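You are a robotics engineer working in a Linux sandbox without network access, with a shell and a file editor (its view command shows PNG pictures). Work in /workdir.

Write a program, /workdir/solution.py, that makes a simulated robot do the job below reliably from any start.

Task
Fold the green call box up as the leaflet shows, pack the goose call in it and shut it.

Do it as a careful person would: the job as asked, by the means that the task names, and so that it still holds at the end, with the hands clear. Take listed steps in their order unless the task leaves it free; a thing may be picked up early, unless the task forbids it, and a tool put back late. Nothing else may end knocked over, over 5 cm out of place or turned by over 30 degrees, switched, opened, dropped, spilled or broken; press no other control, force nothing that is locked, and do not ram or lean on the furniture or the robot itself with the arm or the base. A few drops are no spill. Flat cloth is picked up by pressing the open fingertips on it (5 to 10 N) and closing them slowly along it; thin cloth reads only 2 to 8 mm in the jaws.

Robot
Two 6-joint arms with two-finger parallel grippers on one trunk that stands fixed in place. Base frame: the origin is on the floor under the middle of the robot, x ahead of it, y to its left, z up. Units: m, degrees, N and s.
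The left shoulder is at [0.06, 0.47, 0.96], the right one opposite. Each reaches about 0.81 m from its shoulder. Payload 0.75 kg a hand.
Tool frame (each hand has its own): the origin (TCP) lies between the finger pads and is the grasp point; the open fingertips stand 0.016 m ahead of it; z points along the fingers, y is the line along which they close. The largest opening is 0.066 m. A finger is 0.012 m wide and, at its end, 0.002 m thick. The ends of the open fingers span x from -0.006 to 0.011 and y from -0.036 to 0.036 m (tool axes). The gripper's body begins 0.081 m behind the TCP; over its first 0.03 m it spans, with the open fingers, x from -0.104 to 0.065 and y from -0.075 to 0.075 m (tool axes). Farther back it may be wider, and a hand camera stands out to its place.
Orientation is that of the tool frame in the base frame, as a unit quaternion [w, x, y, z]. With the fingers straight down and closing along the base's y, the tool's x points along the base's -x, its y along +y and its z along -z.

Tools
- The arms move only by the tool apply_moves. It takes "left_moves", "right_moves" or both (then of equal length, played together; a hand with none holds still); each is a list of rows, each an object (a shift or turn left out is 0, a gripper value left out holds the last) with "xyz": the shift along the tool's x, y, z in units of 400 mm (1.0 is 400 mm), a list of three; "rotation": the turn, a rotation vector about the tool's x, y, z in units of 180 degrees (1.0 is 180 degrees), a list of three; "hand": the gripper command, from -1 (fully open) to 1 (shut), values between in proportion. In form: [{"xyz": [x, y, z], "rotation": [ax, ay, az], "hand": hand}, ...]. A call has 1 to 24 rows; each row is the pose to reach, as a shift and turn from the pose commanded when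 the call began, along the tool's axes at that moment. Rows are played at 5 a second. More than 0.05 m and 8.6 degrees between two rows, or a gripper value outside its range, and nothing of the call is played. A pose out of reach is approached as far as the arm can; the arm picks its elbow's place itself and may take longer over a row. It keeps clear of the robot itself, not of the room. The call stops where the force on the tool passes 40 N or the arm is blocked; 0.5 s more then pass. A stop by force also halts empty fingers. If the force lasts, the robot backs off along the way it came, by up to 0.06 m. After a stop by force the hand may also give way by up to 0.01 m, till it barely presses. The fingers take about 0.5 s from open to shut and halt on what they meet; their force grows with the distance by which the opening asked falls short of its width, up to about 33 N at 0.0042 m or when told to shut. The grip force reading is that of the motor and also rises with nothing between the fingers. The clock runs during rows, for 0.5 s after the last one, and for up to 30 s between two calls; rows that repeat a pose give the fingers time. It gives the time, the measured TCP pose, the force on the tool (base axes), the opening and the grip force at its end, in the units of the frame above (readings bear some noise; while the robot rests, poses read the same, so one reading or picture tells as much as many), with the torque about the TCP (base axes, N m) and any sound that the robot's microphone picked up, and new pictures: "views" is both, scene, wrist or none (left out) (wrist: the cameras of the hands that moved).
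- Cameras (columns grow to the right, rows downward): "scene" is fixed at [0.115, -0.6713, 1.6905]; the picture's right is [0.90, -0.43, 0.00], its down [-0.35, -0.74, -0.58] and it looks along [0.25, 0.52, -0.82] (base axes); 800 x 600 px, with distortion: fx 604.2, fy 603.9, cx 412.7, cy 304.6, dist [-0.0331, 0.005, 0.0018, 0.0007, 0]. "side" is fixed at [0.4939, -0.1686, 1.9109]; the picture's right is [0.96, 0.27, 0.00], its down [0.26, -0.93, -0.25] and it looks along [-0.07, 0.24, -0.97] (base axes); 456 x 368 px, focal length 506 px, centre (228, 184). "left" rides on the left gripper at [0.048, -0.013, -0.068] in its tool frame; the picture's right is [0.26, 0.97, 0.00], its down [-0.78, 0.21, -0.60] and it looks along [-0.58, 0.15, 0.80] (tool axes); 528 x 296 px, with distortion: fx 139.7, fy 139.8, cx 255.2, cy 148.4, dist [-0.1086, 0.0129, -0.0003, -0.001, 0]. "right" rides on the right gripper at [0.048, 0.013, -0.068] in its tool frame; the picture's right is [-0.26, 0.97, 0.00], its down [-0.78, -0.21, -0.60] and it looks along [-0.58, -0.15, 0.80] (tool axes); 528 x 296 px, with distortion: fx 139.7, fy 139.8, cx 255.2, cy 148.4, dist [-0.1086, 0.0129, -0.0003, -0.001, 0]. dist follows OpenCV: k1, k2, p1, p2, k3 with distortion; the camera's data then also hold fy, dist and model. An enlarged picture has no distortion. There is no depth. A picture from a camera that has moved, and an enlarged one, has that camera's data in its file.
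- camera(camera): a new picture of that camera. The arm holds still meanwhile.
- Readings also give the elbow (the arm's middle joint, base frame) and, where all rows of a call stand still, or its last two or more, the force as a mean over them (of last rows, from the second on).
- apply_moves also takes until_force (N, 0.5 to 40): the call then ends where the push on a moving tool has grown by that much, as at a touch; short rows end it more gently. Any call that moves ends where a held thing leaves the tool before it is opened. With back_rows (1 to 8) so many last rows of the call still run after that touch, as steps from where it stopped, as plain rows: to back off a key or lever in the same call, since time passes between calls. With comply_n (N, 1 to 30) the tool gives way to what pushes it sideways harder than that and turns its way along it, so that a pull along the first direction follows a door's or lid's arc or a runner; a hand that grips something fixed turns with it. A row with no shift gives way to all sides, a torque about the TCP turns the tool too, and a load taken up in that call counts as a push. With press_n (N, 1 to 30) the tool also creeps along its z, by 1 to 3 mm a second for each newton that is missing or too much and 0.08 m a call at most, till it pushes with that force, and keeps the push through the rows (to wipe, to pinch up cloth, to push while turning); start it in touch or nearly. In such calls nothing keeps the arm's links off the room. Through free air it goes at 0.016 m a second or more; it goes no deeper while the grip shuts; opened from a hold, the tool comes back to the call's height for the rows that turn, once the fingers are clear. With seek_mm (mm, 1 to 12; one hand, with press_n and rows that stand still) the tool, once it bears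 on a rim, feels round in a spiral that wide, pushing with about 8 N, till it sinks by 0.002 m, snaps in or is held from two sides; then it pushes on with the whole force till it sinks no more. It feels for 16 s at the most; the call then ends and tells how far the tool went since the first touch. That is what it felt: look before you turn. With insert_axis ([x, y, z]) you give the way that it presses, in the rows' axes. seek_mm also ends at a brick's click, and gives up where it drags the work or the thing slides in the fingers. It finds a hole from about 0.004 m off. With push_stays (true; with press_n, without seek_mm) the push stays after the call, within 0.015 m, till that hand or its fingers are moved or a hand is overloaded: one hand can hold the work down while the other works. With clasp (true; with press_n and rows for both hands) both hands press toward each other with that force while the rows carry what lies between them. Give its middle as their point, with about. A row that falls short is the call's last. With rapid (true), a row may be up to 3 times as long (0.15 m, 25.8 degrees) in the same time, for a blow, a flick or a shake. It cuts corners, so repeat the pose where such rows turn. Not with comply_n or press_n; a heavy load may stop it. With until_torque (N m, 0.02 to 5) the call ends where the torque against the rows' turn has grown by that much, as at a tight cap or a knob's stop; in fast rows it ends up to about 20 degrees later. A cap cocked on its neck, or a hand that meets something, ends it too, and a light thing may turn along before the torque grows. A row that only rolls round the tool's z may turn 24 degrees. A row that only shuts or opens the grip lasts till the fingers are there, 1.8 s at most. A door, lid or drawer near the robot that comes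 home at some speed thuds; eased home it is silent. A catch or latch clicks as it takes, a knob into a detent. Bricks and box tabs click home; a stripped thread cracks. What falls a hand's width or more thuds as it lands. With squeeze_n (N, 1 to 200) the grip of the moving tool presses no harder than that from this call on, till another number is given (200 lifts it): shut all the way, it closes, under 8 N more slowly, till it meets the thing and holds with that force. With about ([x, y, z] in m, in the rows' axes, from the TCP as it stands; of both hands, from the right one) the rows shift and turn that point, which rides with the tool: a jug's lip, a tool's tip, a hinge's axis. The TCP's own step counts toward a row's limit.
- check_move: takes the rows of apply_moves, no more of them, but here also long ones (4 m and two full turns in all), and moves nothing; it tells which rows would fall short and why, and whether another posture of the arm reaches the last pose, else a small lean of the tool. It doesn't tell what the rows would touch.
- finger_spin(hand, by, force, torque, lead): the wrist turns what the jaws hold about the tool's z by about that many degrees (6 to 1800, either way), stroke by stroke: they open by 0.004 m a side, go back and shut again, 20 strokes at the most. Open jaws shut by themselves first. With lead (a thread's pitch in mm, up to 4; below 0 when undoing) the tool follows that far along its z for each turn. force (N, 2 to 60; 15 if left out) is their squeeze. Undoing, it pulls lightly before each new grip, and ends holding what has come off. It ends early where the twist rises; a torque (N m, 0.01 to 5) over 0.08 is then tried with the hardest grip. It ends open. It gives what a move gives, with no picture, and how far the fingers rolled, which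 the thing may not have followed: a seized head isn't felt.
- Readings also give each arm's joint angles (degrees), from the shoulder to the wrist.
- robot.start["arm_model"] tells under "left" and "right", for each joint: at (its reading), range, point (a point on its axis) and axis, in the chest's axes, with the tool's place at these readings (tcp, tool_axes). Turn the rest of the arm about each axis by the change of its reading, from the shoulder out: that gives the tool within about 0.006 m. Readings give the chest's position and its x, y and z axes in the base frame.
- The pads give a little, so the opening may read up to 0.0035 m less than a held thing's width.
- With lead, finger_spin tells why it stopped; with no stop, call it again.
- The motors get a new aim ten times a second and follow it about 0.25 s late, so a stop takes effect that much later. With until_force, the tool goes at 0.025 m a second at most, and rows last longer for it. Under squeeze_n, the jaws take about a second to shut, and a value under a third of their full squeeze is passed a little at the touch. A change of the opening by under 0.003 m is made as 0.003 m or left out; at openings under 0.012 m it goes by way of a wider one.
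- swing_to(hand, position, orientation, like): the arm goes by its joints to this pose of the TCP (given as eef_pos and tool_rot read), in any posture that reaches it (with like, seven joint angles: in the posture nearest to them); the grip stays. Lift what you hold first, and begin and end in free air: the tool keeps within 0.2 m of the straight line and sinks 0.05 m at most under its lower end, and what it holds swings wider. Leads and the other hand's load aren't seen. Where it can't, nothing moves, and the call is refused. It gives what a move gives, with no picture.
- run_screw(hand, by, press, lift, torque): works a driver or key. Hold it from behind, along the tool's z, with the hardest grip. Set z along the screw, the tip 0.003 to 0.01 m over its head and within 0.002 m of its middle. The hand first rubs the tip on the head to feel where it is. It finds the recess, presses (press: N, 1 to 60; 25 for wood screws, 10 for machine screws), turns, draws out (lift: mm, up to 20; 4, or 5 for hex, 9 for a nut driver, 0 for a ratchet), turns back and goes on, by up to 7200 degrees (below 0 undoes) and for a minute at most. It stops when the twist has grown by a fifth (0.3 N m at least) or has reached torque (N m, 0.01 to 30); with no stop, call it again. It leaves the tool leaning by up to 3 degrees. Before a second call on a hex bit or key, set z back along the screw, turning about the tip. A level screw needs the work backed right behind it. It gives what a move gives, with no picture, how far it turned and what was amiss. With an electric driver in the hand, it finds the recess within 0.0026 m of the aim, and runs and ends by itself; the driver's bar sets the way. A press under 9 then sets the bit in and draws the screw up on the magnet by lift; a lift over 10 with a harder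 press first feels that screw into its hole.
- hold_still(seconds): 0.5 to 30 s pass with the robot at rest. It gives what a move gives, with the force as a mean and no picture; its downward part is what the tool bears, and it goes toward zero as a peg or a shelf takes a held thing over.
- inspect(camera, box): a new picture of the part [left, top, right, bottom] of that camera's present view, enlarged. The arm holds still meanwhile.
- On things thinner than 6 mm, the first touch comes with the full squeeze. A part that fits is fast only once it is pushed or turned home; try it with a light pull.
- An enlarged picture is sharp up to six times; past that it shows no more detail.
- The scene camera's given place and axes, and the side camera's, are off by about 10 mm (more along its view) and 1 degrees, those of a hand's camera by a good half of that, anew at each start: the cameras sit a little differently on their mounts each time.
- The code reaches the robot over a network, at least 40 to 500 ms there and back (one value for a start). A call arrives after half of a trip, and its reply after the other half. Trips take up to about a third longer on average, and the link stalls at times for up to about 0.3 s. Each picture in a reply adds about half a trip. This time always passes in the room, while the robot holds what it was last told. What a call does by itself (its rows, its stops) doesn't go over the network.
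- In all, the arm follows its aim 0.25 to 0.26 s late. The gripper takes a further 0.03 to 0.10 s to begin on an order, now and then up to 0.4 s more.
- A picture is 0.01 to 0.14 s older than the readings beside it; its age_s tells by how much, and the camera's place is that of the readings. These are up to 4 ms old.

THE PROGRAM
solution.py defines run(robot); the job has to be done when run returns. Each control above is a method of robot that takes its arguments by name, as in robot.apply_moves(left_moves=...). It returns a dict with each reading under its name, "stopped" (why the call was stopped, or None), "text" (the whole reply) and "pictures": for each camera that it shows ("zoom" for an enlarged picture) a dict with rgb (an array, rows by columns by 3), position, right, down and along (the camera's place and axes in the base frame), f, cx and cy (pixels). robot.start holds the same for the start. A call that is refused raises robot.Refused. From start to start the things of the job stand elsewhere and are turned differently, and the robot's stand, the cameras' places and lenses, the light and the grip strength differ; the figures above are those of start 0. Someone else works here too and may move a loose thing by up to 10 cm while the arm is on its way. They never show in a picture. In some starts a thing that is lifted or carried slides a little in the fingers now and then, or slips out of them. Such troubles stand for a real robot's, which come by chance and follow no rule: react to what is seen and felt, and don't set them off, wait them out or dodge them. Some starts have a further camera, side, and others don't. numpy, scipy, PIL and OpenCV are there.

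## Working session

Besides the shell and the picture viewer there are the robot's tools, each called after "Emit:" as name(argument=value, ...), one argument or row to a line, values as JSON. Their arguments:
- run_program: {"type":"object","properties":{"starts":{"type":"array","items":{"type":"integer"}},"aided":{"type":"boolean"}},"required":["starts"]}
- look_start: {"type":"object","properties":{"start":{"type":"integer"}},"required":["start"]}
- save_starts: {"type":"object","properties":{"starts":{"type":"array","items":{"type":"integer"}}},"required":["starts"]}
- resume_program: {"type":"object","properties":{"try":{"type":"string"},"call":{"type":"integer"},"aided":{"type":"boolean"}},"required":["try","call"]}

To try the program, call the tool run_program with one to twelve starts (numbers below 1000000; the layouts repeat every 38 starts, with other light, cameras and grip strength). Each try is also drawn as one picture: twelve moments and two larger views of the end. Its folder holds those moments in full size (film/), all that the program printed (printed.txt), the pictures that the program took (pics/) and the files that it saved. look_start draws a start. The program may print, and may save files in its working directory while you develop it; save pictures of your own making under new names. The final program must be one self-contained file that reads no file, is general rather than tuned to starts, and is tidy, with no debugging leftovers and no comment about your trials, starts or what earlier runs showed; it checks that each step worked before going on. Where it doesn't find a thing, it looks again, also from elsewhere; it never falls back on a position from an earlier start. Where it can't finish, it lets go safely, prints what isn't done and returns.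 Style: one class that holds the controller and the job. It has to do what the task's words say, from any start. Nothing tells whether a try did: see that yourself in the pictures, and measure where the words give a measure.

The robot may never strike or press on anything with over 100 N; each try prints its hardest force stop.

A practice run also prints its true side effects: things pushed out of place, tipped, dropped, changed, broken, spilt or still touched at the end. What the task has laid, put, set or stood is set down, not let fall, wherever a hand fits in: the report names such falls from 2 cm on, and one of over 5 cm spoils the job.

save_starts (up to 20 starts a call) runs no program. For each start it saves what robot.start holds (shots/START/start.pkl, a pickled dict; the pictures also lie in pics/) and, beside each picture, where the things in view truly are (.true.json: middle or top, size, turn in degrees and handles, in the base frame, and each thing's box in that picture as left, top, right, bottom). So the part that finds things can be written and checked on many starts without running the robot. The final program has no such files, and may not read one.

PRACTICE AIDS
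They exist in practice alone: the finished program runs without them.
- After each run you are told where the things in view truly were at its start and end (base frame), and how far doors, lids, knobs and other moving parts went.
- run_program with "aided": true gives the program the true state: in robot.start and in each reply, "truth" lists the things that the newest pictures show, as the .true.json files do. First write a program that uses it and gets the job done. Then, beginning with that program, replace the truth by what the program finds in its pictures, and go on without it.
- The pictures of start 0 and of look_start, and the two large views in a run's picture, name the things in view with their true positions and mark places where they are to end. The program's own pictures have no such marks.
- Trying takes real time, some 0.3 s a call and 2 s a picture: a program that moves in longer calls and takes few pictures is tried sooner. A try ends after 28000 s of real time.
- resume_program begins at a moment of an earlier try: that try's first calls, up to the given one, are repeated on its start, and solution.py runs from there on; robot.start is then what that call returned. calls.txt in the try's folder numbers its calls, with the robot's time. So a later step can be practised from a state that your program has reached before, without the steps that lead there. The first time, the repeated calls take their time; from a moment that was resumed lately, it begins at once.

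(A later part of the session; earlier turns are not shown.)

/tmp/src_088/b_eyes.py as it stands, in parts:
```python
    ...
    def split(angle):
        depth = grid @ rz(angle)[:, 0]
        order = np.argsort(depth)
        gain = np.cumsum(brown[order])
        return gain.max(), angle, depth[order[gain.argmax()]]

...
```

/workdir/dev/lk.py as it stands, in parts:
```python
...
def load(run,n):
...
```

Emit:
run_program(
  starts=[123,132,133,134,135,136,137,138,139,142,143,144],
  aided=true,
)

```text
start 123: the program ran to its end; ended at 750 s after 383 calls; force stops 0; side effects: none; picture: runs/088_start123/film.png
truly, at the start (base frame, m): green call box middle [0.337, 0.189, 0.741], turned -90.0 degrees; goose call middle [0.398, -0.058, 0.756], turned 23.0 degrees; green call box inside top [0.341, 0.189, 0.743], turned -90.0 degrees; green call box right inner wall middle [0.337, -0.007, 0.741], turned to -0.0 degrees (shut 90.0, open 0.0); green call box right wall top middle [0.337, 0.026, 0.741], turned to -0.0 degrees (shut 90.0, open 0.0); green call box right front ear middle [0.257, 0.072, 0.741], turned to -0.0 degrees (shut 90.0, open 0.0); green call box right outer wall middle [0.337, 0.06, 0.741], turned to -0.0 degrees (shut 90.0, open 0.0); green call box right back ear middle [0.418, 0.072, 0.741], turned to 0.0 degrees (shut 90.0, open 0.0); green call box front wall middle [0.256, 0.189, 0.741], turned to 0.0 degrees (shut 90.0, open 0.0); green call box left back ear middle [0.418, 0.307, 0.741], turned to 0.0 degrees (shut 90.0, open 0.0); green call box left outer wall middle [0.337, 0.318, 0.741], turned to -0.0 degrees (shut 90.0, open 0.0); green call box left wall top middle [0.337, 0.352, 0.741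], turned to -0.0 degrees (shut 90.0, open 0.0); green call box back wall middle [0.419, 0.189, 0.741], turned to -0.0 degrees (shut 90.0, open 0.0); green call box right lid wing middle [0.5, 0.08, 0.741], turned to 0.0 degrees (shut 90.0, open 0.0); green call box left inner wall middle [0.337, 0.385, 0.741], turned to -0.0 degrees (shut 90.0, open 0.0); green call box left lid wing middle [0.5, 0.299, 0.741], turned to 0.0 degrees (shut 90.0, open 0.0)
truly, at the end (base frame, m): green call box right wall top middle [0.349, -0.079, 0.802], turned to 93.1 degrees (shut 90.0, open 0.0); green call box left wall top middle [0.347, 0.111, 0.802], turned to 91.7 degrees (shut 90.0, open 0.0); green call box right outer wall middle [0.349, -0.082, 0.772], turned to 89.6 degrees (shut 90.0, open 0.0); green call box left outer wall middle [0.347, 0.115, 0.772], turned to 89.6 degrees (shut 90.0, open 0.0); green call box right inner wall middle [0.349, -0.075, 0.772], turned to 86.2 degrees (shut 90.0, open 0.0); green call box left inner wall middle [0.347, 0.108, 0.773], turned to 87.6 degrees (shut 90.0, open 0.0); green call box lid middle [0.348, 0.016, 0.8], turned to 91.5 degrees (shut 90.0, open 0.0); green call box front wall middle [0.296, 0.016, 0.772], turned to 89.2 degrees (shut 90.0, open 0.0)
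truly, parts that move: green call box right inner wall turns from 90 (shut) to 0 (open) degrees: -0 at the start, -0 to 108 on the way, 86.2 at the end; green call box right wall top turns from 90 (shut) to 0 (open) degrees: -0 at the start, -0.1 to 98.8 on the way, 93.1 at the end; green call box right front ear turns from 90 (shut) to 0 (open) degrees: -0 at the start, -23.4 to 172 on the way, 89.8 at the end; green call box right outer wall turns from 90 (shut) to 0 (open) degrees: -0 at the start, -0.1 to 90.6 on the way, 89.6 at the end; green call box right back ear turns from 90 (shut) to 0 (open) degrees: 0 at the start, -33.7 to 164 on the way, 89.4 at the end; green call box front wall turns from 90 (shut) to 0 (open) degrees: 0 at the start, -0.1 to 146.5 on the way, 89.2 at the end; green call box left back ear turns from 90 (shut) to 0 (open) degrees: 0 at the start, -33.7 to 162.6 on the way, 89.6 at the end; green call box left outer wall turns from 90 (shut) to 0 (open) degrees: -0 at the start, -0.8 to 90.8 on the way, 89.6 at the end
The box is folded, packed and shut.

start 132: the program ran to its end; ended at 848 s after 419 calls; force stops 0; side effects: none; picture: runs/088_start132/film.png
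truly, at the start (base frame, m): green call box middle [0.241, 0.04, 0.741], turned -104.0 degrees; goose call middle [0.41, -0.198, 0.756], turned -129.0 degrees; green call box inside top [0.245, 0.039, 0.743], turned -104.0 degrees; green call box left back ear middle [0.347, 0.135, 0.741], turned to 0.0 degrees (shut 90.0, open 0.0); green call box left outer wall middle [0.272, 0.165, 0.741], turned to -0.0 degrees (shut 90.0, open 0.0); green call box left wall top middle [0.28, 0.198, 0.741], turned to -0.0 degrees (shut 90.0, open 0.0); green call box left lid wing middle [0.425, 0.107, 0.741], turned to 0.0 degrees (shut 90.0, open 0.0); green call box back wall middle [0.321, 0.02, 0.741], turned to -0.0 degrees (shut 90.0, open 0.0); green call box right lid wing middle [0.373, -0.105, 0.741], turned to 0.0 degrees (shut 90.0, open 0.0); green call box left inner wall middle [0.288, 0.23, 0.741], turned to -0.0 degrees (shut 90.0, open 0.0); green call box right back ear middle [0.291, -0.093, 0.741], turned to 0.0 degrees (shut 90.0, open 0.0); green call box lid middle [0.399, 0.001, 0.741], turned to -0.0 degrees (shut 90.0, open 0.0); green call box left front ear middle [0.191, 0.173, 0.741], turned to -0.0 degrees (shut 90.0, open 0.0); green call box front wall middle [0.162, 0.059, 0.741], turned to 0.0 degrees (shut 90.0, open 0.0); green call box right inner wall middle [0.195, -0.15, 0.741], turned to -0.0 degrees (shut 90.0, open 0.0); green call box right wall top middle [0.202, -0.118, 0.741], turned to -0.0 degrees (shut 90.0, open 0.0)
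truly, at the end (base frame, m): green call box left wall top middle [0.355, 0.119, 0.802], turned to 92.0 degrees (shut 90.0, open 0.0); green call box right wall top middle [0.359, -0.072, 0.802], turned to 92.1 degrees (shut 90.0, open 0.0); green call box left outer wall middle [0.355, 0.122, 0.772], turned to 89.6 degrees (shut 90.0, open 0.0); green call box right outer wall middle [0.359, -0.075, 0.772], turned to 89.6 degrees (shut 90.0, open 0.0); green call box left inner wall middle [0.355, 0.115, 0.773], turned to 87.3 degrees (shut 90.0, open 0.0); green call box left lid wing middle [0.356, 0.109, 0.778], turned to 94.6 degrees (shut 90.0, open 0.0); green call box right inner wall middle [0.358, -0.068, 0.773], turned to 87.2 degrees (shut 90.0, open 0.0); green call box lid middle [0.357, 0.023, 0.8], turned to 91.5 degrees (shut 90.0, open 0.0); green call box front wall middle [0.305, 0.022, 0.772], turned to 89.2 degrees (shut 90.0, open 0.0); green call box back wall middle [0.408, 0.024, 0.772], turned to 91.2 degrees (shut 90.0, open 0.0); leaflet middle [0.68, 0.193, 0.873], turned -85.0 degrees
truly, parts that move: green call box left back ear turns from 90 (shut) to 0 (open) degrees: 0 at the start, -30.7 to 160.6 on the way, 89.6 at the end; green call box left outer wall turns from 90 (shut) to 0 (open) degrees: -0 at the start, -0 to 90.8 on the way, 89.6 at the end; green call box left wall top turns from 90 (shut) to 0 (open) degrees: -0 at the start, -0.1 to 98.3 on the way, 92 at the end; green call box left lid wing turns from 90 (shut) to 0 (open) degrees: 0 at the start, -0.1 to 161.2 on the way, 94.6 at the end; green call box back wall turns from 90 (shut) to 0 (open) degrees: -0 at the start, -0.4 to 148.8 on the way, 91.2 at the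 end; green call box right lid wing turns from 90 (shut) to 0 (open) degrees: 0 at the start, -0.8 to 163.5 on the way, 95.7 at the end; green call box left inner wall turns from 90 (shut) to 0 (open) degrees: -0 at the start, -0.1 to 110 on the way, 87.3 at the end; green call box right back ear turns from 90 (shut) to 0 (open) degrees: 0 at the start, -30.7 to 162.9 on the way, 89.8 at the end
The box is folded, packed and shut.

start 133: the program ran to its end; ended at 910 s after 440 calls; force stops 0; side effects: none; picture: runs/088_start133/film.png
truly, at the start (base frame, m): green call box middle [0.374, 0.097, 0.741], turned -122.0 degrees; goose call middle [0.503, -0.171, 0.756], turned 124.0 degrees; green call box inside top [0.377, 0.095, 0.743], turned -122.0 degrees; green call box left front ear middle [0.367, 0.239, 0.741], turned to -0.0 degrees (shut 90.0, open 0.0); green call box left outer wall middle [0.442, 0.206, 0.741], turned to -0.0 degrees (shut 90.0, open 0.0); green call box front wall middle [0.304, 0.14, 0.741], turned to 0.0 degrees (shut 90.0, open 0.0); green call box left wall top middle [0.46, 0.235, 0.741], turned to -0.0 degrees (shut 90.0, open 0.0); green call box left inner wall middle [0.477, 0.263, 0.741], turned to -0.0 degrees (shut 90.0, open 0.0); green call box left back ear middle [0.504, 0.154, 0.741], turned to 0.0 degrees (shut 90.0, open 0.0); green call box back wall middle [0.443, 0.053, 0.741], turned to -0.0 degrees (shut 90.0, open 0.0); green call box right front ear middle [0.243, 0.039, 0.741], turned to -0.0 degrees (shut 90.0, open 0.0); green call box left lid wing middle [0.569, 0.104, 0.741], turned to 0.0 degrees (shut 90.0, open 0.0); green call box right outer wall middle [0.305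, -0.013, 0.741], turned to -0.0 degrees (shut 90.0, open 0.0); green call box lid middle [0.512, 0.011, 0.741], turned to -0.0 degrees (shut 90.0, open 0.0); green call box right back ear middle [0.38, -0.046, 0.741], turned to 0.0 degrees (shut 90.0, open 0.0); green call box right wall top middle [0.288, -0.042, 0.741], turned to -0.0 degrees (shut 90.0, open 0.0)
truly, at the end (base frame, m): green call box right wall top middle [0.364, -0.079, 0.802], turned to 92.7 degrees (shut 90.0, open 0.0); green call box left wall top middle [0.36, 0.111, 0.802], turned to 90.7 degrees (shut 90.0, open 0.0); green call box right outer wall middle [0.364, -0.083, 0.772], turned to 89.6 degrees (shut 90.0, open 0.0); green call box left outer wall middle [0.359, 0.114, 0.772], turned to 89.5 degrees (shut 90.0, open 0.0); green call box right lid wing middle [0.365, -0.071, 0.778], turned to 91.2 degrees (shut 90.0, open 0.0); green call box right inner wall middle [0.363, -0.075, 0.773], turned to 86.7 degrees (shut 90.0, open 0.0); green call box left inner wall middle [0.36, 0.107, 0.773], turned to 88.6 degrees (shut 90.0, open 0.0); green call box lid middle [0.362, 0.016, 0.8], turned to 91.5 degrees (shut 90.0, open 0.0); green call box front wall middle [0.31, 0.015, 0.772], turned to 89.2 degrees (shut 90.0, open 0.0)
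truly, parts that move: green call box left front ear turns from 90 (shut) to 0 (open) degrees: -0 at the start, -28 to 172 on the way, 89.7 at the end; green call box left outer wall turns from 90 (shut) to 0 (open) degrees: -0 at the start, -0 to 90.8 on the way, 89.5 at the end; green call box front wall turns from 90 (shut) to 0 (open) degrees: 0 at the start, 0 to 148.5 on the way, 89.2 at the end; green call box left wall top turns from 90 (shut) to 0 (open) degrees: -0 at the start, -0.2 to 97.8 on the way, 90.7 at the end; green call box left inner wall turns from 90 (shut) to 0 (open) degrees: -0 at the start, -0.1 to 109.2 on the way, 88.6 at the end; green call box left back ear turns from 90 (shut) to 0 (open) degrees: 0 at the start, -32.4 to 162.7 on the way, 89.6 at the end; green call box back wall turns from 90 (shut) to 0 (open) degrees: -0 at the start, -4.8 to 149.2 on the way, 91.2 at the end; green call box right front ear turns from 90 (shut) to 0 (open) degrees: -0 at the start, -28 to 172 on the way, 89.8 at the end
The box is folded, packed and shut.

start 134: the program ran to its end; ended at 724 s after 365 calls; force stops 1, the hardest at 40 N; side effects: none; picture: runs/088_start134/film.png
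truly, at the start (base frame, m): green call box middle [0.312, 0.157, 0.741], turned -68.0 degrees; goose call middle [0.351, -0.247, 0.756], turned 133.0 degrees; green call box inside top [0.315, 0.159, 0.743], turned -68.0 degrees; green call box left lid wing middle [0.421, 0.32, 0.741], turned to 0.0 degrees (shut 90.0, open 0.0); green call box lid middle [0.462, 0.219, 0.741], turned to -0.0 degrees (shut 90.0, open 0.0); green call box left back ear middle [0.342, 0.297, 0.741], turned to 0.0 degrees (shut 90.0, open 0.0); green call box tuck flap middle [0.533, 0.248, 0.741], turned to -0.0 degrees (shut 90.0, open 0.0); green call box back wall middle [0.388, 0.188, 0.741], turned to -0.0 degrees (shut 90.0, open 0.0); green call box right inner wall middle [0.386, -0.024, 0.741], turned to -0.0 degrees (shut 90.0, open 0.0); green call box right wall top middle [0.373, 0.007, 0.741], turned to -0.0 degrees (shut 90.0, open 0.0); green call box right outer wall middle [0.36, 0.038, 0.741], turned to -0.0 degrees (shut 90.0, open 0.0); green call box right front ear middle [0.281, 0.018, 0.741], turned to -0.0 degrees (shut 90.0, open 0.0); green call box left outer wall middle [0.263, 0.277, 0.741], turned to -0.0 degrees (shut 90.0, open 0.0); green call box right lid wing middle [0.503, 0.118, 0.741], turned to 0.0 degrees (shut 90.0, open 0.0); green call box left wall top middle [0.25, 0.308, 0.741], turned to -0.0 degrees (shut 90.0, open 0.0); green call box right back ear middle [0.431, 0.079, 0.741], turned to 0.0 degrees (shut 90.0, open 0.0)
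truly, at the end (base frame, m): green call box right wall top middle [0.359, -0.077, 0.802], turned to 93.3 degrees (shut 90.0, open 0.0); green call box left wall top middle [0.359, 0.113, 0.802], turned to 91.2 degrees (shut 90.0, open 0.0); green call box right outer wall middle [0.359, -0.08, 0.772], turned to 89.6 degrees (shut 90.0, open 0.0); green call box left outer wall middle [0.359, 0.117, 0.772], turned to 89.5 degrees (shut 90.0, open 0.0); green call box right inner wall middle [0.359, -0.073, 0.772], turned to 86.0 degrees (shut 90.0, open 0.0); green call box right lid wing middle [0.36, -0.066, 0.778], turned to 95.9 degrees (shut 90.0, open 0.0); green call box left inner wall middle [0.359, 0.11, 0.773], turned to 88.1 degrees (shut 90.0, open 0.0); green call box lid middle [0.36, 0.018, 0.8], turned to 91.5 degrees (shut 90.0, open 0.0); green call box front wall middle [0.307, 0.018, 0.772], turned to 89.2 degrees (shut 90.0, open 0.0); green call box back wall middle [0.41, 0.018, 0.772], turned to 91.2 degrees (shut 90.0, open 0.0); leaflet middle [0.741, 0.14, 0.873], turned -90.0 degrees
truly, parts that move: green call box left lid wing turns from 90 (shut) to 0 (open) degrees: 0 at the start, -0.1 to 162.5 on the way, 95.6 at the end; green call box lid turns from 90 (shut) to 0 (open) degrees: -0 at the start, -91.8 to 91.5 on the way, 91.5 at the end; green call box left back ear turns from 90 (shut) to 0 (open) degrees: 0 at the start, -35.3 to 165.6 on the way, 89.7 at the end; green call box tuck flap turns from 90 (shut) to 0 (open) degrees: -0 at the start, -0.9 to 126 on the way, 88.1 at the end; green call box back wall turns from 90 (shut) to 0 (open) degrees: -0 at the start, -0.4 to 149.9 on the way, 91.2 at the end; green call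 box right inner wall turns from 90 (shut) to 0 (open) degrees: -0 at the start, -0.1 to 108.1 on the way, 86 at the end; green call box right wall top turns from 90 (shut) to 0 (open) degrees: -0 at the start, -0.1 to 98.7 on the way, 93.3 at the end; green call box right outer wall turns from 90 (shut) to 0 (open) degrees: -0 at the start, -0 to 90.6 on the way, 89.6 at the end
The box is folded, packed and shut.

start 135: the program ran to its end; ended at 831 s after 373 calls; force stops 0; side effects: none; picture: runs/088_start135/film.png
truly, at the start (base frame, m): green call box middle [0.341, 0.029, 0.741], turned -77.0 degrees; goose call middle [0.399, -0.267, 0.756], turned -81.0 degrees; green call box inside top [0.345, 0.03, 0.743], turned -77.0 degrees; green call box right inner wall middle [0.387, -0.161, 0.741], turned to -0.0 degrees (shut 90.0, open 0.0); green call box right wall top middle [0.379, -0.129, 0.741], turned to -0.0 degrees (shut 90.0, open 0.0); green call box left outer wall middle [0.312, 0.155, 0.741], turned to -0.0 degrees (shut 90.0, open 0.0); green call box right outer wall middle [0.371, -0.096, 0.741], turned to -0.0 degrees (shut 90.0, open 0.0); green call box left wall top middle [0.304, 0.188, 0.741], turned to -0.0 degrees (shut 90.0, open 0.0); green call box left back ear middle [0.393, 0.162, 0.741], turned to 0.0 degrees (shut 90.0, open 0.0); green call box left inner wall middle [0.296, 0.22, 0.741], turned to -0.0 degrees (shut 90.0, open 0.0); green call box left front ear middle [0.236, 0.125, 0.741], turned to -0.0 degrees (shut 90.0, open 0.0); green call box right back ear middle [0.447, -0.066, 0.741], turned to 0.0 degrees (shut 90.0, open 0.0); green call box right front ear middle [0.29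, -0.104, 0.741], turned to -0.0 degrees (shut 90.0, open 0.0); green call box back wall middle [0.421, 0.048, 0.741], turned to -0.0 degrees (shut 90.0, open 0.0); green call box front wall middle [0.262, 0.011, 0.741], turned to 0.0 degrees (shut 90.0, open 0.0); green call box left lid wing middle [0.474, 0.173, 0.741], turned to 0.0 degrees (shut 90.0, open 0.0)
truly, at the end (base frame, m): green call box middle [0.358, 0.014, 0.741], turned -91.0 degrees; green call box right wall top middle [0.356, -0.082, 0.802], turned to 92.9 degrees (shut 90.0, open 0.0); green call box left wall top middle [0.36, 0.109, 0.802], turned to 92.1 degrees (shut 90.0, open 0.0); green call box right outer wall middle [0.356, -0.085, 0.772], turned to 89.6 degrees (shut 90.0, open 0.0); green call box left outer wall middle [0.36, 0.112, 0.772], turned to 89.6 degrees (shut 90.0, open 0.0); green call box right inner wall middle [0.356, -0.078, 0.772], turned to 86.4 degrees (shut 90.0, open 0.0); green call box left inner wall middle [0.36, 0.105, 0.773], turned to 87.2 degrees (shut 90.0, open 0.0); green call box left lid wing middle [0.361, 0.099, 0.778], turned to 95.0 degrees (shut 90.0, open 0.0); green call box lid middle [0.358, 0.014, 0.8], turned to 91.5 degrees (shut 90.0, open 0.0); green call box front wall middle [0.306, 0.015, 0.772], turned to 89.2 degrees (shut 90.0, open 0.0); green call box tuck flap middle [0.309, 0.015, 0.771], turned to 88.1 degrees (shut 90.0, open 0.0); green call box back wall middle [0.409, 0.012, 0.772], turned to 91.2 degrees (shut 90.0, open 0.0)
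truly, parts that move: green call box right inner wall turns from 90 (shut) to 0 (open) degrees: -0 at the start, -0.1 to 107.3 on the way, 86.4 at the end; green call box right wall top turns from 90 (shut) to 0 (open) degrees: -0 at the start, -0.1 to 98.9 on the way, 92.9 at the end; green call box left outer wall turns from 90 (shut) to 0 (open) degrees: -0 at the start, -0 to 90.8 on the way, 89.6 at the end; green call box right outer wall turns from 90 (shut) to 0 (open) degrees: -0 at the start, -0 to 90.7 on the way, 89.6 at the end; green call box left wall top turns from 90 (shut) to 0 (open) degrees: -0 at the start, -0.1 to 93.7 on the way, 92.1 at the end; green call box left back ear turns from 90 (shut) to 0 (open) degrees: 0 at the start, -27.8 to 161.9 on the way, 89.6 at the end; green call box left inner wall turns from 90 (shut) to 0 (open) degrees: -0 at the start, -0.1 to 107 on the way, 87.2 at the end; green call box left front ear turns from 90 (shut) to 0 (open) degrees: -0 at the start, -30.7 to 172 on the way, 89.8 at the end
The box is folded, packed and shut.

start 136: the program ran to its end; ended at 710 s after 348 calls; force stops 1, the hardest at 40 N; side effects: none; picture: runs/088_start136/film.png
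truly, at the start (base frame, m): green call box middle [0.331, 0.133, 0.741], turned -86.0 degrees; goose call middle [0.328, -0.204, 0.756], turned 64.0 degrees; green call box inside top [0.335, 0.133, 0.743], turned -86.0 degrees; green call box right inner wall middle [0.345, -0.063, 0.741], turned to -0.0 degrees (shut 90.0, open 0.0); green call box right wall top middle [0.343, -0.03, 0.741], turned to -0.0 degrees (shut 90.0, open 0.0); green call box right outer wall middle [0.34, 0.004, 0.741], turned to -0.0 degrees (shut 90.0, open 0.0); green call box right front ear middle [0.259, 0.01, 0.741], turned to -0.0 degrees (shut 90.0, open 0.0); green call box right back ear middle [0.42, 0.022, 0.741], turned to 0.0 degrees (shut 90.0, open 0.0); green call box left outer wall middle [0.321, 0.261, 0.741], turned to -0.0 degrees (shut 90.0, open 0.0); green call box left wall top middle [0.319, 0.295, 0.741], turned to -0.0 degrees (shut 90.0, open 0.0); green call box left back ear middle [0.402, 0.256, 0.741], turned to 0.0 degrees (shut 90.0, open 0.0); green call box left inner wall middle [0.316, 0.328, 0.741], turned to -0.0 degrees (shut 90.0, open 0.0); green call box left front ear middle [0.242, 0.244, 0.741], turned to -0.0 degrees (shut 90.0, open 0.0); green call box right lid wing middle [0.501, 0.036, 0.741], turned to 0.0 degrees (shut 90.0, open 0.0); green call box back wall middle [0.413, 0.139, 0.741], turned to -0.0 degrees (shut 90.0, open 0.0); green call box left lid wing middle [0.485, 0.254, 0.741], turned to 0.0 degrees (shut 90.0, open 0.0)
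truly, at the end (base frame, m): green call box left wall top middle [0.374, 0.111, 0.802], turned to 92.2 degrees (shut 90.0, open 0.0); green call box right wall top middle [0.361, -0.079, 0.802], turned to 92.7 degrees (shut 90.0, open 0.0); green call box right outer wall middle [0.361, -0.082, 0.772], turned to 89.6 degrees (shut 90.0, open 0.0); green call box left outer wall middle [0.374, 0.115, 0.772], turned to 89.6 degrees (shut 90.0, open 0.0); green call box left inner wall middle [0.373, 0.107, 0.773], turned to 87.2 degrees (shut 90.0, open 0.0); green call box right inner wall middle [0.361, -0.075, 0.773], turned to 86.6 degrees (shut 90.0, open 0.0); green call box lid middle [0.368, 0.016, 0.8], turned to 91.5 degrees (shut 90.0, open 0.0); green call box front wall middle [0.316, 0.02, 0.772], turned to 89.2 degrees (shut 90.0, open 0.0); green call box back wall middle [0.418, 0.013, 0.772], turned to 91.2 degrees (shut 90.0, open 0.0); leaflet middle [0.754, 0.174, 0.873], turned -88.0 degrees
truly, parts that move: green call box right inner wall turns from 90 (shut) to 0 (open) degrees: -0 at the start, -0 to 107.3 on the way, 86.6 at the end; green call box right wall top turns from 90 (shut) to 0 (open) degrees: -0 at the start, -0.4 to 98.7 on the way, 92.7 at the end; green call box right outer wall turns from 90 (shut) to 0 (open) degrees: -0 at the start, -0 to 90.6 on the way, 89.6 at the end; green call box right front ear turns from 90 (shut) to 0 (open) degrees: -0 at the start, -30.8 to 172 on the way, 89.5 at the end; green call box right back ear turns from 90 (shut) to 0 (open) degrees: 0 at the start, -45.1 to 162 on the way, 89.7 at the end; green call box left outer wall turns from 90 (shut) to 0 (open) degrees: -0 at the start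, -0 to 90.7 on the way, 89.6 at the end; green call box left wall top turns from 90 (shut) to 0 (open) degrees: -0 at the start, -0.1 to 98.5 on the way, 92.2 at the end; green call box left back ear turns from 90 (shut) to 0 (open) degrees: 0 at the start, -45.1 to 166.8 on the way, 89.5 at the end
The box is folded, packed and shut.

start 137: the program ran to its end; ended at 764 s after 345 calls; force stops 1, the hardest at 40 N; side effects: none; picture: runs/088_start137/film.png
truly, at the start (base frame, m): green call box middle [0.291, -0.022, 0.741], turned -93.0 degrees; goose call middle [0.361, -0.369, 0.756], turned 69.0 degrees; green call box inside top [0.295, -0.023, 0.743], turned -93.0 degrees; green call box back wall middle [0.373, -0.027, 0.741], turned to -0.0 degrees (shut 90.0, open 0.0); green call box left back ear middle [0.378, 0.09, 0.741], turned to 0.0 degrees (shut 90.0, open 0.0); green call box left outer wall middle [0.298, 0.106, 0.741], turned to -0.0 degrees (shut 90.0, open 0.0); green call box lid middle [0.453, -0.031, 0.741], turned to -0.0 degrees (shut 90.0, open 0.0); green call box left lid wing middle [0.459, 0.078, 0.741], turned to 0.0 degrees (shut 90.0, open 0.0); green call box left wall top middle [0.3, 0.14, 0.741], turned to -0.0 degrees (shut 90.0, open 0.0); green call box front wall middle [0.21, -0.018, 0.741], turned to 0.0 degrees (shut 90.0, open 0.0); green call box right back ear middle [0.365, -0.144, 0.741], turned to 0.0 degrees (shut 90.0, open 0.0); green call box left front ear middle [0.217, 0.099, 0.741], turned to -0.0 degrees (shut 90.0, open 0.0); green call box right inner wall middle [0.28, -0.218, 0.741], turned to -0.0 degrees (shut 90.0, open 0.0); green call box left inner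 wall middle [0.302, 0.173, 0.741], turned to -0.0 degrees (shut 90.0, open 0.0); green call box right outer wall middle [0.284, -0.151, 0.741], turned to -0.0 degrees (shut 90.0, open 0.0); green call box right lid wing middle [0.447, -0.141, 0.741], turned to 0.0 degrees (shut 90.0, open 0.0)
truly, at the end (base frame, m): green call box right wall top middle [0.356, -0.078, 0.802], turned to 92.3 degrees (shut 90.0, open 0.0); green call box left wall top middle [0.354, 0.113, 0.802], turned to 92.0 degrees (shut 90.0, open 0.0); green call box right outer wall middle [0.356, -0.081, 0.772], turned to 89.6 degrees (shut 90.0, open 0.0); green call box left outer wall middle [0.354, 0.116, 0.772], turned to 89.6 degrees (shut 90.0, open 0.0); green call box right inner wall middle [0.356, -0.074, 0.773], turned to 87.0 degrees (shut 90.0, open 0.0); green call box right lid wing middle [0.357, -0.067, 0.778], turned to 95.5 degrees (shut 90.0, open 0.0); green call box left inner wall middle [0.354, 0.109, 0.773], turned to 87.3 degrees (shut 90.0, open 0.0); green call box lid middle [0.355, 0.017, 0.8], turned to 91.5 degrees (shut 90.0, open 0.0); green call box front wall middle [0.303, 0.017, 0.772], turned to 89.2 degrees (shut 90.0, open 0.0); green call box back wall middle [0.406, 0.018, 0.772], turned to 91.2 degrees (shut 90.0, open 0.0); leaflet middle [0.677, 0.034, 0.873], turned -91.0 degrees
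truly, parts that move: green call box back wall turns from 90 (shut) to 0 (open) degrees: -0 at the start, -0.3 to 150.5 on the way, 91.2 at the end; green call box left back ear turns from 90 (shut) to 0 (open) degrees: 0 at the start, -37.9 to 161.7 on the way, 89.5 at the end; green call box left outer wall turns from 90 (shut) to 0 (open) degrees: -0 at the start, -0 to 90.6 on the way, 89.6 at the end; green call box lid turns from 90 (shut) to 0 (open) degrees: -0 at the start, -91.1 to 91.5 on the way, 91.5 at the end; green call box left lid wing turns from 90 (shut) to 0 (open) degrees: 0 at the start, 0 to 159.6 on the way, 93.9 at the end; green call box left wall top turns from 90 (shut) to 0 (open) degrees: -0 at the start, -0.1 to 98.1 on the way, 92 at the end; green call box front wall turns from 90 (shut) to 0 (open) degrees: 0 at the start, 0 to 147 on the way, 89.2 at the end; green call box right back ear turns from 90 (shut) to 0 (open) degrees: 0 at the start, -37.9 to 163.4 on the way, 89.8 at the end
The box is folded, packed and shut.

start 138: the program ran to its end; ended at 737 s after 373 calls; force stops 0; side effects: none; picture: runs/088_start138/film.png
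truly, at the start (base frame, m): green call box middle [0.34, 0.093, 0.741], turned -89.0 degrees; goose call middle [0.525, -0.116, 0.756], turned 21.0 degrees; green call box inside top [0.344, 0.093, 0.743], turned -89.0 degrees; green call box right inner wall middle [0.345, -0.103, 0.741], turned to -0.0 degrees (shut 90.0, open 0.0); green call box right wall top middle [0.344, -0.07, 0.741], turned to -0.0 degrees (shut 90.0, open 0.0); green call box right outer wall middle [0.343, -0.036, 0.741], turned to -0.0 degrees (shut 90.0, open 0.0); green call box right back ear middle [0.423, -0.022, 0.741], turned to 0.0 degrees (shut 90.0, open 0.0); green call box left outer wall middle [0.337, 0.222, 0.741], turned to -0.0 degrees (shut 90.0, open 0.0); green call box left back ear middle [0.418, 0.212, 0.741], turned to 0.0 degrees (shut 90.0, open 0.0); green call box right lid wing middle [0.505, -0.012, 0.741], turned to 0.0 degrees (shut 90.0, open 0.0); green call box right front ear middle [0.262, -0.026, 0.741], turned to -0.0 degrees (shut 90.0, open 0.0); green call box left wall top middle [0.336, 0.256, 0.741], turned to -0.0 degrees (shut 90.0, open 0.0); green call box back wall middle [0.422, 0.095, 0.741], turned to -0.0 degrees (shut 90.0, open 0.0); green call box left inner wall middle [0.336, 0.289, 0.741], turned to -0.0 degrees (shut 90.0, open 0.0); green call box left front ear middle [0.257, 0.209, 0.741], turned to -0.0 degrees (shut 90.0, open 0.0); green call box left lid wing middle [0.5, 0.206, 0.741], turned to 0.0 degrees (shut 90.0, open 0.0)
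truly, at the end (base frame, m): green call box left wall top middle [0.357, 0.115, 0.802], turned to 91.5 degrees (shut 90.0, open 0.0); green call box right wall top middle [0.357, -0.076, 0.802], turned to 92.8 degrees (shut 90.0, open 0.0); green call box left outer wall middle [0.357, 0.118, 0.772], turned to 89.6 degrees (shut 90.0, open 0.0); green call box right outer wall middle [0.357, -0.079, 0.772], turned to 89.6 degrees (shut 90.0, open 0.0); green call box left lid wing middle [0.358, 0.105, 0.778], turned to 94.2 degrees (shut 90.0, open 0.0); green call box left inner wall middle [0.357, 0.111, 0.773], turned to 87.8 degrees (shut 90.0, open 0.0); green call box right inner wall middle [0.357, -0.072, 0.773], turned to 86.6 degrees (shut 90.0, open 0.0); green call box lid middle [0.357, 0.019, 0.8], turned to 91.5 degrees (shut 90.0, open 0.0); green call box front wall middle [0.305, 0.019, 0.772], turned to 89.2 degrees (shut 90.0, open 0.0); green call box back wall middle [0.408, 0.019, 0.772], turned to 91.2 degrees (shut 90.0, open 0.0)
truly, parts that move: green call box right inner wall turns from 90 (shut) to 0 (open) degrees: -0 at the start, -0 to 108.2 on the way, 86.6 at the end; green call box right wall top turns from 90 (shut) to 0 (open) degrees: -0 at the start, -0.1 to 98.6 on the way, 92.8 at the end; green call box right outer wall turns from 90 (shut) to 0 (open) degrees: -0 at the start, -0 to 90.6 on the way, 89.6 at the end; green call box right back ear turns from 90 (shut) to 0 (open) degrees: 0 at the start, -30.6 to 163.1 on the way, 89.8 at the end; green call box left outer wall turns from 90 (shut) to 0 (open) degrees: -0 at the start, -0 to 90.8 on the way, 89.6 at the end; green call box left back ear turns from 90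 (shut) to 0 (open) degrees: 0 at the start, -30.6 to 165 on the way, 89.7 at the end; green call box right lid wing turns from 90 (shut) to 0 (open) degrees: 0 at the start, 0 to 162.6 on the way, 95.7 at the end; green call box right front ear turns from 90 (shut) to 0 (open) degrees: -0 at the start, -26.9 to 172 on the way, 90 at the end
The box is folded, packed and shut.

start 139: the program ran to its end; ended at 941 s after 409 calls; force stops 1, the hardest at 42 N; side effects: none; picture: runs/088_start139/film.png
truly, at the start (base frame, m): green call box middle [0.295, 0.186, 0.741], turned -109.0 degrees; goose call middle [0.404, -0.226, 0.756], turned -167.0 degrees; green call box inside top [0.299, 0.184, 0.743], turned -109.0 degrees; green call box right inner wall middle [0.232, 0.0, 0.741], turned to -0.0 degrees (shut 90.0, open 0.0); green call box left outer wall middle [0.337, 0.308, 0.741], turned to -0.0 degrees (shut 90.0, open 0.0); green call box right wall top middle [0.243, 0.031, 0.741], turned to -0.0 degrees (shut 90.0, open 0.0); green call box left back ear middle [0.409, 0.271, 0.741], turned to 0.0 degrees (shut 90.0, open 0.0); green call box left wall top middle [0.347, 0.34, 0.741], turned to -0.0 degrees (shut 90.0, open 0.0); green call box right back ear middle [0.334, 0.048, 0.741], turned to 0.0 degrees (shut 90.0, open 0.0); green call box right outer wall middle [0.254, 0.063, 0.741], turned to -0.0 degrees (shut 90.0, open 0.0); green call box left inner wall middle [0.358, 0.371, 0.741], turned to -0.0 degrees (shut 90.0, open 0.0); green call box left front ear middle [0.257, 0.323, 0.741], turned to -0.0 degrees (shut 90.0, open 0.0); green call box back wall middle [0.373, 0.159, 0.741], turned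 to -0.0 degrees (shut 90.0, open 0.0); green call box right lid wing middle [0.414, 0.03, 0.741], turned to 0.0 degrees (shut 90.0, open 0.0); green call box left lid wing middle [0.484, 0.237, 0.741], turned to 0.0 degrees (shut 90.0, open 0.0); green call box front wall middle [0.218, 0.212, 0.741], turned to 0.0 degrees (shut 90.0, open 0.0)
truly, at the end (base frame, m): green call box right wall top middle [0.362, -0.08, 0.802], turned to 92.9 degrees (shut 90.0, open 0.0); green call box left wall top middle [0.359, 0.111, 0.802], turned to 91.1 degrees (shut 90.0, open 0.0); green call box right outer wall middle [0.362, -0.083, 0.772], turned to 89.6 degrees (shut 90.0, open 0.0); green call box right inner wall middle [0.362, -0.076, 0.773], turned to 86.5 degrees (shut 90.0, open 0.0); green call box left outer wall middle [0.359, 0.114, 0.772], turned to 89.6 degrees (shut 90.0, open 0.0); green call box left inner wall middle [0.359, 0.107, 0.773], turned to 88.2 degrees (shut 90.0, open 0.0); green call box lid middle [0.361, 0.016, 0.8], turned to 91.5 degrees (shut 90.0, open 0.0); green call box front wall middle [0.309, 0.015, 0.772], turned to 89.2 degrees (shut 90.0, open 0.0); green call box back wall middle [0.411, 0.016, 0.772], turned to 91.2 degrees (shut 90.0, open 0.0); leaflet middle [0.719, 0.269, 0.873], turned -86.0 degrees
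truly, parts that move: green call box right inner wall turns from 90 (shut) to 0 (open) degrees: -0 at the start, -0.1 to 107.3 on the way, 86.5 at the end; green call box left outer wall turns from 90 (shut) to 0 (open) degrees: -0 at the start, -0 to 90.8 on the way, 89.6 at the end; green call box right wall top turns from 90 (shut) to 0 (open) degrees: -0 at the start, -0 to 98.6 on the way, 92.9 at the end; green call box left back ear turns from 90 (shut) to 0 (open) degrees: 0 at the start, -32.3 to 164.2 on the way, 89.8 at the end; green call box left wall top turns from 90 (shut) to 0 (open) degrees: -0 at the start, -0.1 to 96.9 on the way, 91.1 at the end; green call box right back ear turns from 90 (shut) to 0 (open) degrees: 0 at the start, -32.3 to 161 on the way, 89.7 at the end; green call box right outer wall turns from 90 (shut) to 0 (open) degrees: -0 at the start, -0.1 to 90.6 on the way, 89.6 at the end; green call box left inner wall turns from 90 (shut) to 0 (open) degrees: -0 at the start, -0.1 to 108.7 on the way, 88.2 at the end
The box is folded, packed and shut.

start 142: the program ran to its end; ended at 835 s after 364 calls; force stops 1, the hardest at 40 N; side effects: none; picture: runs/088_start142/film.png
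truly, at the start (base frame, m): green call box middle [0.337, 0.19, 0.741], turned -56.0 degrees; goose call middle [0.369, -0.172, 0.756], turned -25.0 degrees; green call box inside top [0.341, 0.192, 0.743], turned -56.0 degrees; green call box left lid wing middle [0.411, 0.371, 0.741], turned to 0.0 degrees (shut 90.0, open 0.0); green call box left back ear middle [0.339, 0.333, 0.741], turned to 0.0 degrees (shut 90.0, open 0.0); green call box lid middle [0.472, 0.281, 0.741], turned to -0.0 degrees (shut 90.0, open 0.0); green call box back wall middle [0.405, 0.236, 0.741], turned to -0.0 degrees (shut 90.0, open 0.0); green call box left outer wall middle [0.265, 0.297, 0.741], turned to -0.0 degrees (shut 90.0, open 0.0); green call box tuck flap middle [0.536, 0.324, 0.741], turned to -0.0 degrees (shut 90.0, open 0.0); green call box left wall top middle [0.246, 0.325, 0.741], turned to -0.0 degrees (shut 90.0, open 0.0); green call box right front ear middle [0.336, 0.048, 0.741], turned to -0.0 degrees (shut 90.0, open 0.0); green call box left inner wall middle [0.228, 0.353, 0.741], turned to -0.0 degrees (shut 90.0, open 0.0); green call box front wall middle [0.269, 0.144, 0.741], turned to 0.0 degrees (shut 90.0, open 0.0); green call box right outer wall middle [0.409, 0.083, 0.741], turned to -0.0 degrees (shut 90.0, open 0.0); green call box right wall top middle [0.428, 0.055, 0.741], turned to -0.0 degrees (shut 90.0, open 0.0); green call box right lid wing middle [0.533, 0.19, 0.741], turned to 0.0 degrees (shut 90.0, open 0.0)
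truly, at the end (base frame, m): green call box middle [0.352, 0.013, 0.741], turned -92.0 degrees; green call box right wall top middle [0.349, -0.082, 0.802], turned to 92.7 degrees (shut 90.0, open 0.0); green call box left wall top middle [0.355, 0.108, 0.802], turned to 91.6 degrees (shut 90.0, open 0.0); green call box right outer wall middle [0.349, -0.085, 0.772], turned to 89.6 degrees (shut 90.0, open 0.0); green call box left outer wall middle [0.355, 0.112, 0.772], turned to 89.6 degrees (shut 90.0, open 0.0); green call box right inner wall middle [0.349, -0.078, 0.773], turned to 86.6 degrees (shut 90.0, open 0.0); green call box left inner wall middle [0.354, 0.105, 0.773], turned to 87.7 degrees (shut 90.0, open 0.0); green call box lid middle [0.352, 0.013, 0.8], turned to 91.5 degrees (shut 90.0, open 0.0); green call box front wall middle [0.3, 0.015, 0.772], turned to 89.2 degrees (shut 90.0, open 0.0); green call box back wall middle [0.403, 0.012, 0.772], turned to 91.2 degrees (shut 90.0, open 0.0); leaflet middle [0.728, 0.106, 0.873], turned -88.0 degrees
truly, parts that move: green call box left lid wing turns from 90 (shut) to 0 (open) degrees: 0 at the start, -0.1 to 160.9 on the way, 94.9 at the end; green call box left back ear turns from 90 (shut) to 0 (open) degrees: 0 at the start, -30.2 to 162.9 on the way, 89.7 at the end; green call box lid turns from 90 (shut) to 0 (open) degrees: -0 at the start, -91.4 to 91.5 on the way, 91.5 at the end; green call box back wall turns from 90 (shut) to 0 (open) degrees: -0 at the start, -0.3 to 148.7 on the way, 91.2 at the end; green call box left outer wall turns from 90 (shut) to 0 (open) degrees: -0 at the start, -0 to 90.8 on the way, 89.6 at the end; green call box tuck flap turns from 90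 (shut) to 0 (open) degrees: -0 at the start, -1.1 to 125.6 on the way, 88.1 at the end; green call box left wall top turns from 90 (shut) to 0 (open) degrees: -0 at the start, -0.1 to 96.4 on the way, 91.6 at the end; green call box right front ear turns from 90 (shut) to 0 (open) degrees: -0 at the start, -27.8 to 172 on the way, 90 at the end
The box is folded, packed and shut.

start 143: the program ran to its end; ended at 750 s after 358 calls; force stops 0; side effects: none; picture: runs/088_start143/film.png
truly, at the start (base frame, m): green call box middle [0.322, 0.083, 0.741], turned -118.0 degrees; goose call middle [0.374, -0.213, 0.756], turned 178.0 degrees; green call box inside top [0.326, 0.081, 0.743], turned -118.0 degrees; green call box right back ear middle [0.337, -0.059, 0.741], turned to 0.0 degrees (shut 90.0, open 0.0); green call box right lid wing middle [0.413, -0.09, 0.741], turned to 0.0 degrees (shut 90.0, open 0.0); green call box left front ear middle [0.307, 0.225, 0.741], turned to -0.0 degrees (shut 90.0, open 0.0); green call box right wall top middle [0.245, -0.06, 0.741], turned to -0.0 degrees (shut 90.0, open 0.0); green call box right inner wall middle [0.229, -0.089, 0.741], turned to -0.0 degrees (shut 90.0, open 0.0); green call box front wall middle [0.25, 0.122, 0.741], turned to 0.0 degrees (shut 90.0, open 0.0); green call box right outer wall middle [0.261, -0.03, 0.741], turned to -0.0 degrees (shut 90.0, open 0.0); green call box left outer wall middle [0.384, 0.197, 0.741], turned to -0.0 degrees (shut 90.0, open 0.0); green call box left wall top middle [0.4, 0.226, 0.741], turned to -0.0 degrees (shut 90.0, open 0.0); green call box left inner wall middle [0.415, 0.255, 0.741], turned to -0.0 degrees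 (shut 90.0, open 0.0); green call box left back ear middle [0.449, 0.148, 0.741], turned to 0.0 degrees (shut 90.0, open 0.0); green call box back wall middle [0.395, 0.044, 0.741], turned to -0.0 degrees (shut 90.0, open 0.0); green call box lid middle [0.465, 0.006, 0.741], turned to -0.0 degrees (shut 90.0, open 0.0)
truly, at the end (base frame, m): green call box right wall top middle [0.357, -0.077, 0.802], turned to 92.6 degrees (shut 90.0, open 0.0); green call box left wall top middle [0.353, 0.113, 0.802], turned to 92.9 degrees (shut 90.0, open 0.0); green call box right outer wall middle [0.357, -0.08, 0.772], turned to 89.6 degrees (shut 90.0, open 0.0); green call box left outer wall middle [0.353, 0.117, 0.772], turned to 89.6 degrees (shut 90.0, open 0.0); green call box right inner wall middle [0.357, -0.073, 0.773], turned to 86.8 degrees (shut 90.0, open 0.0); green call box left inner wall middle [0.353, 0.109, 0.772], turned to 86.4 degrees (shut 90.0, open 0.0); green call box left lid wing middle [0.354, 0.103, 0.778], turned to 95.6 degrees (shut 90.0, open 0.0); green call box lid middle [0.355, 0.018, 0.8], turned to 91.5 degrees (shut 90.0, open 0.0); green call box front wall middle [0.303, 0.017, 0.772], turned to 89.2 degrees (shut 90.0, open 0.0); green call box tuck flap middle [0.306, 0.017, 0.771], turned to 88.1 degrees (shut 90.0, open 0.0); green call box back wall middle [0.406, 0.019, 0.772], turned to 91.2 degrees (shut 90.0, open 0.0)
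truly, parts that move: green call box right back ear turns from 90 (shut) to 0 (open) degrees: 0 at the start, -33.5 to 161.4 on the way, 89.7 at the end; green call box right lid wing turns from 90 (shut) to 0 (open) degrees: 0 at the start, -1.2 to 162.3 on the way, 95.6 at the end; green call box left front ear turns from 90 (shut) to 0 (open) degrees: -0 at the start, -21.9 to 172 on the way, 89.4 at the end; green call box right wall top turns from 90 (shut) to 0 (open) degrees: -0 at the start, -0 to 98.5 on the way, 92.6 at the end; green call box right inner wall turns from 90 (shut) to 0 (open) degrees: -0 at the start, -0 to 106.7 on the way, 86.8 at the end; green call box front wall turns from 90 (shut) to 0 (open) degrees: 0 at the start, 0 to 145.9 on the way, 89.2 at the end; green call box right outer wall turns from 90 (shut) to 0 (open) degrees: -0 at the start, -0.1 to 90.6 on the way, 89.6 at the end; green call box left outer wall turns from 90 (shut) to 0 (open) degrees: -0 at the start, -0 to 90.8 on the way, 89.6 at the end
The box is folded, packed and shut.

start 144: the program ran to its end; ended at 886 s after 383 calls; force stops 0; side effects: none; picture: runs/088_start144/film.png
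truly, at the start (base frame, m): green call box middle [0.371, 0.125, 0.741], turned -127.0 degrees; goose call middle [0.576, -0.109, 0.756], turned 174.0 degrees; green call box inside top [0.374, 0.123, 0.743], turned -127.0 degrees; green call box left front ear middle [0.377, 0.267, 0.741], turned to -0.0 degrees (shut 90.0, open 0.0); green call box left outer wall middle [0.448, 0.228, 0.741], turned to -0.0 degrees (shut 90.0, open 0.0); green call box left wall top middle [0.469, 0.255, 0.741], turned to -0.0 degrees (shut 90.0, open 0.0); green call box left inner wall middle [0.489, 0.282, 0.741], turned to -0.0 degrees (shut 90.0, open 0.0); green call box right back ear middle [0.365, -0.017, 0.741], turned to 0.0 degrees (shut 90.0, open 0.0); green call box front wall middle [0.306, 0.174, 0.741], turned to 0.0 degrees (shut 90.0, open 0.0); green call box left back ear middle [0.506, 0.171, 0.741], turned to 0.0 degrees (shut 90.0, open 0.0); green call box right inner wall middle [0.253, -0.031, 0.741], turned to -0.0 degrees (shut 90.0, open 0.0); green call box right lid wing middle [0.435, -0.06, 0.741], turned to 0.0 degrees (shut 90.0, open 0.0); green call box right wall top middle [0.273, -0.005, 0.741], turned to -0.0 degrees (shut 90.0, open 0.0); green call box right outer wall middle [0.293, 0.022, 0.741], turned to -0.0 degrees (shut 90.0, open 0.0); green call box back wall middle [0.437, 0.076, 0.741], turned to -0.0 degrees (shut 90.0, open 0.0); green call box left lid wing middle [0.566, 0.115, 0.741], turned to 0.0 degrees (shut 90.0, open 0.0)
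truly, at the end (base frame, m): green call box right wall top middle [0.352, -0.081, 0.802], turned to 93.4 degrees (shut 90.0, open 0.0); green call box left wall top middle [0.351, 0.11, 0.802], turned to 91.5 degrees (shut 90.0, open 0.0); green call box right outer wall middle [0.352, -0.084, 0.772], turned to 89.6 degrees (shut 90.0, open 0.0); green call box left outer wall middle [0.351, 0.113, 0.772], turned to 89.6 degrees (shut 90.0, open 0.0); green call box right inner wall middle [0.352, -0.077, 0.772], turned to 85.9 degrees (shut 90.0, open 0.0); green call box left inner wall middle [0.351, 0.106, 0.773], turned to 87.8 degrees (shut 90.0, open 0.0); green call box left lid wing middle [0.353, 0.099, 0.778], turned to 95.6 degrees (shut 90.0, open 0.0); green call box lid middle [0.352, 0.014, 0.8], turned to 91.5 degrees (shut 90.0, open 0.0); green call box front wall middle [0.3, 0.014, 0.772], turned to 89.2 degrees (shut 90.0, open 0.0); green call box back wall middle [0.403, 0.015, 0.772], turned to 91.2 degrees (shut 90.0, open 0.0)
truly, parts that move: green call box left front ear turns from 90 (shut) to 0 (open) degrees: -0 at the start, -27.8 to 172 on the way, 89.7 at the end; green call box left outer wall turns from 90 (shut) to 0 (open) degrees: -0 at the start, -0.1 to 90.8 on the way, 89.6 at the end; green call box left wall top turns from 90 (shut) to 0 (open) degrees: -0 at the start, -0.1 to 97.7 on the way, 91.5 at the end; green call box left inner wall turns from 90 (shut) to 0 (open) degrees: -0 at the start, -0.1 to 108.5 on the way, 87.8 at the end; green call box right back ear turns from 90 (shut) to 0 (open) degrees: 0 at the start, -32.8 to 163.5 on the way, 89.9 at the end; green call box front wall turns from 90 (shut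) to 0 (open) degrees: 0 at the start, 0 to 148.5 on the way, 89.2 at the end; green call box left back ear turns from 90 (shut) to 0 (open) degrees: 0 at the start, -32.8 to 162.1 on the way, 89.6 at the end; green call box right inner wall turns from 90 (shut) to 0 (open) degrees: -0 at the start, -0 to 106.5 on the way, 85.9 at the end
The box is folded, packed and shut.
```

```bash
cd /workdir && python3 - <<'P'
import pickle,glob,re
for d in sorted(glob.glob('runs/088*')):
    L=pickle.load(open(d+'/log.pkl','rb'))
    for l in L:
        r=l[3]; t=r.get('text','')
        w=[f for f in l[6]['where'] if f not in('call','play','move','attempt','run','<module>','main')]
        if r.get('stopped') and l[1]=='apply_moves': print(d[5:],l[0],w[-2:],r['stopped'][:75])
        for line in t.split('\n'):
            if 'leant' in line or 'thud' in line: print(d[5:],l[0],w[-3:],line[:120])
P
grep -H "FAILED\|WITHDRAW\|INJECT\|LOOKOFF" runs/088*/out.txt; bash dev/sum.sh 088 | grep "^runs\|  loose\|  shut\|  packed" | cut -c1-170
```

```text
088_start134 99 ['loosen', 'pry_front'] stopped in row 7 (left hand): the force on the tool passed its limit at 40 
088_start136 95 ['loosen', 'pry_front'] stopped in row 6 (left hand): the force on the tool passed its limit at 40 
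088_start137 120 ['fold_walls', 'fold_front'] stopped in row 2 (left hand): the force on the tool passed its limit at 40 
088_start139 131 ['loosen', 'pry_front'] stopped in row 6 (left hand): the force on the tool passed its limit at 42 
088_start142 98 ['loosen', 'pry_front'] stopped in row 6 (left hand): the force on the tool passed its limit at 40 
runs/088_start132/out.txt:INJECT
runs/088_start132/out.txt:FAILED-shut
runs/088_start133/out.txt:INJECT
runs/088_start133/out.txt:FAILED-shut
runs/088_start123
  loose 131 box=(332,57,742,92) F=21 Lid=14
  packed 355 box=(347,19,741,1) call=(352,10,759,91) look0.72
  shut 383 box=(348,16,741,1) call=(353,8,759,91) Lid=92 T=88 look0.70{'lid':(127,92)}
runs/088_start132
  loose 118 box=(340,56,742,91) F=19 Lid=14
  packed 332 box=(351,22,741,1) call=(355,13,759,-89) look0.89
  shut 419 box=(357,23,741,1) call=(360,10,759,-94) Lid=92 T=88 look0.86{'rightwing':(108,96)} look0.87
runs/088_start133
  loose 139 box=(339,48,742,95) F=28 Lid=9
  packed 353 box=(358,16,741,1) call=(363,7,759,91)
  shut 440 box=(362,16,741,1) call=(367,4,759,89) Lid=92 T=88 look0.85{'rightwing':(102,91)} look0.93{'lid':(138,92)}
runs/088_start134
  loose 123 box=(344,56,742,93) F=20 Lid=14 #99stop
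  packed 337 box=(357,20,741,1) call=(361,14,759,91) look0.83
  shut 365 box=(359,18,741,0) call=(363,11,759,90) Lid=92 T=88 look0.80{'lid':(126,92),'flap':(58,88)}
runs/088_start135
  loose 131 box=(342,42,742,94) F=21 Lid=13
  packed 345 box=(355,15,741,-1) call=(359,9,759,-90) look0.76
  shut 373 box=(358,14,741,-1) call=(362,7,759,-91) Lid=92 T=88 look0.80{'lid':(128,92)}
runs/088_start136
  loose 117 box=(348,58,742,90) F=19 Lid=14 #95stop
  packed 321 box=(359,16,741,0) call=(362,8,759,91) look0.86
  shut 348 box=(367,16,741,-4) call=(369,8,759,87) Lid=92 T=88 look0.86{'lid':(141,92),'flap':(99,88)}
runs/088_start137
  loose 111 box=(336,55,742,91) F=18 Lid=13
  packed 318 box=(353,18,741,1) call=(358,10,759,91)
  shut 345 box=(355,17,741,1) call=(359,9,759,91) Lid=92 T=88 look0.89{'lid':(138,92)}
runs/088_start138
  loose 131 box=(342,52,742,94) F=21 Lid=14
  packed 345 box=(356,21,741,0) call=(362,11,759,90) look0.74
  shut 373 box=(357,19,741,0) call=(363,9,759,90) Lid=92 T=88 look0.80{'lid':(126,92),'rightwing':(111,96)}
runs/088_start139
  loose 167 box=(344,65,742,90) F=19 Lid=14 #131stop
  packed 381 box=(359,18,741,1) call=(367,11,759,-88) look0.78
  shut 409 box=(360,16,741,1) call=(369,9,759,-89) Lid=92 T=88 look0.74{'lid':(135,92)}
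runs/088_start142
  loose 122 box=(335,52,742,92) F=20 Lid=13 #98stop
  packed 336 box=(350,14,741,-1) call=(354,6,759,-91)
  shut 364 box=(352,13,741,-2) call=(355,5,759,-91) Lid=92 T=88 look0.86{'lid':(128,92),'leftwing':(107,95)}
runs/088_start143
  loose 119 box=(332,56,742,93) F=20 Lid=14
  packed 331 box=(353,20,741,2) call=(357,12,759,-88) look0.84
  shut 358 box=(355,18,741,1) call=(359,10,759,-89) Lid=92 T=88 look0.72{'lid':(135,92)}
runs/088_start144
  loose 141 box=(332,52,742,92) F=21 Lid=13
  packed 355 box=(350,18,741,1) call=(356,13,759,-89) look0.89
  shut 383 box=(352,14,741,0) call=(358,9,759,-89) Lid=92 T=88
```

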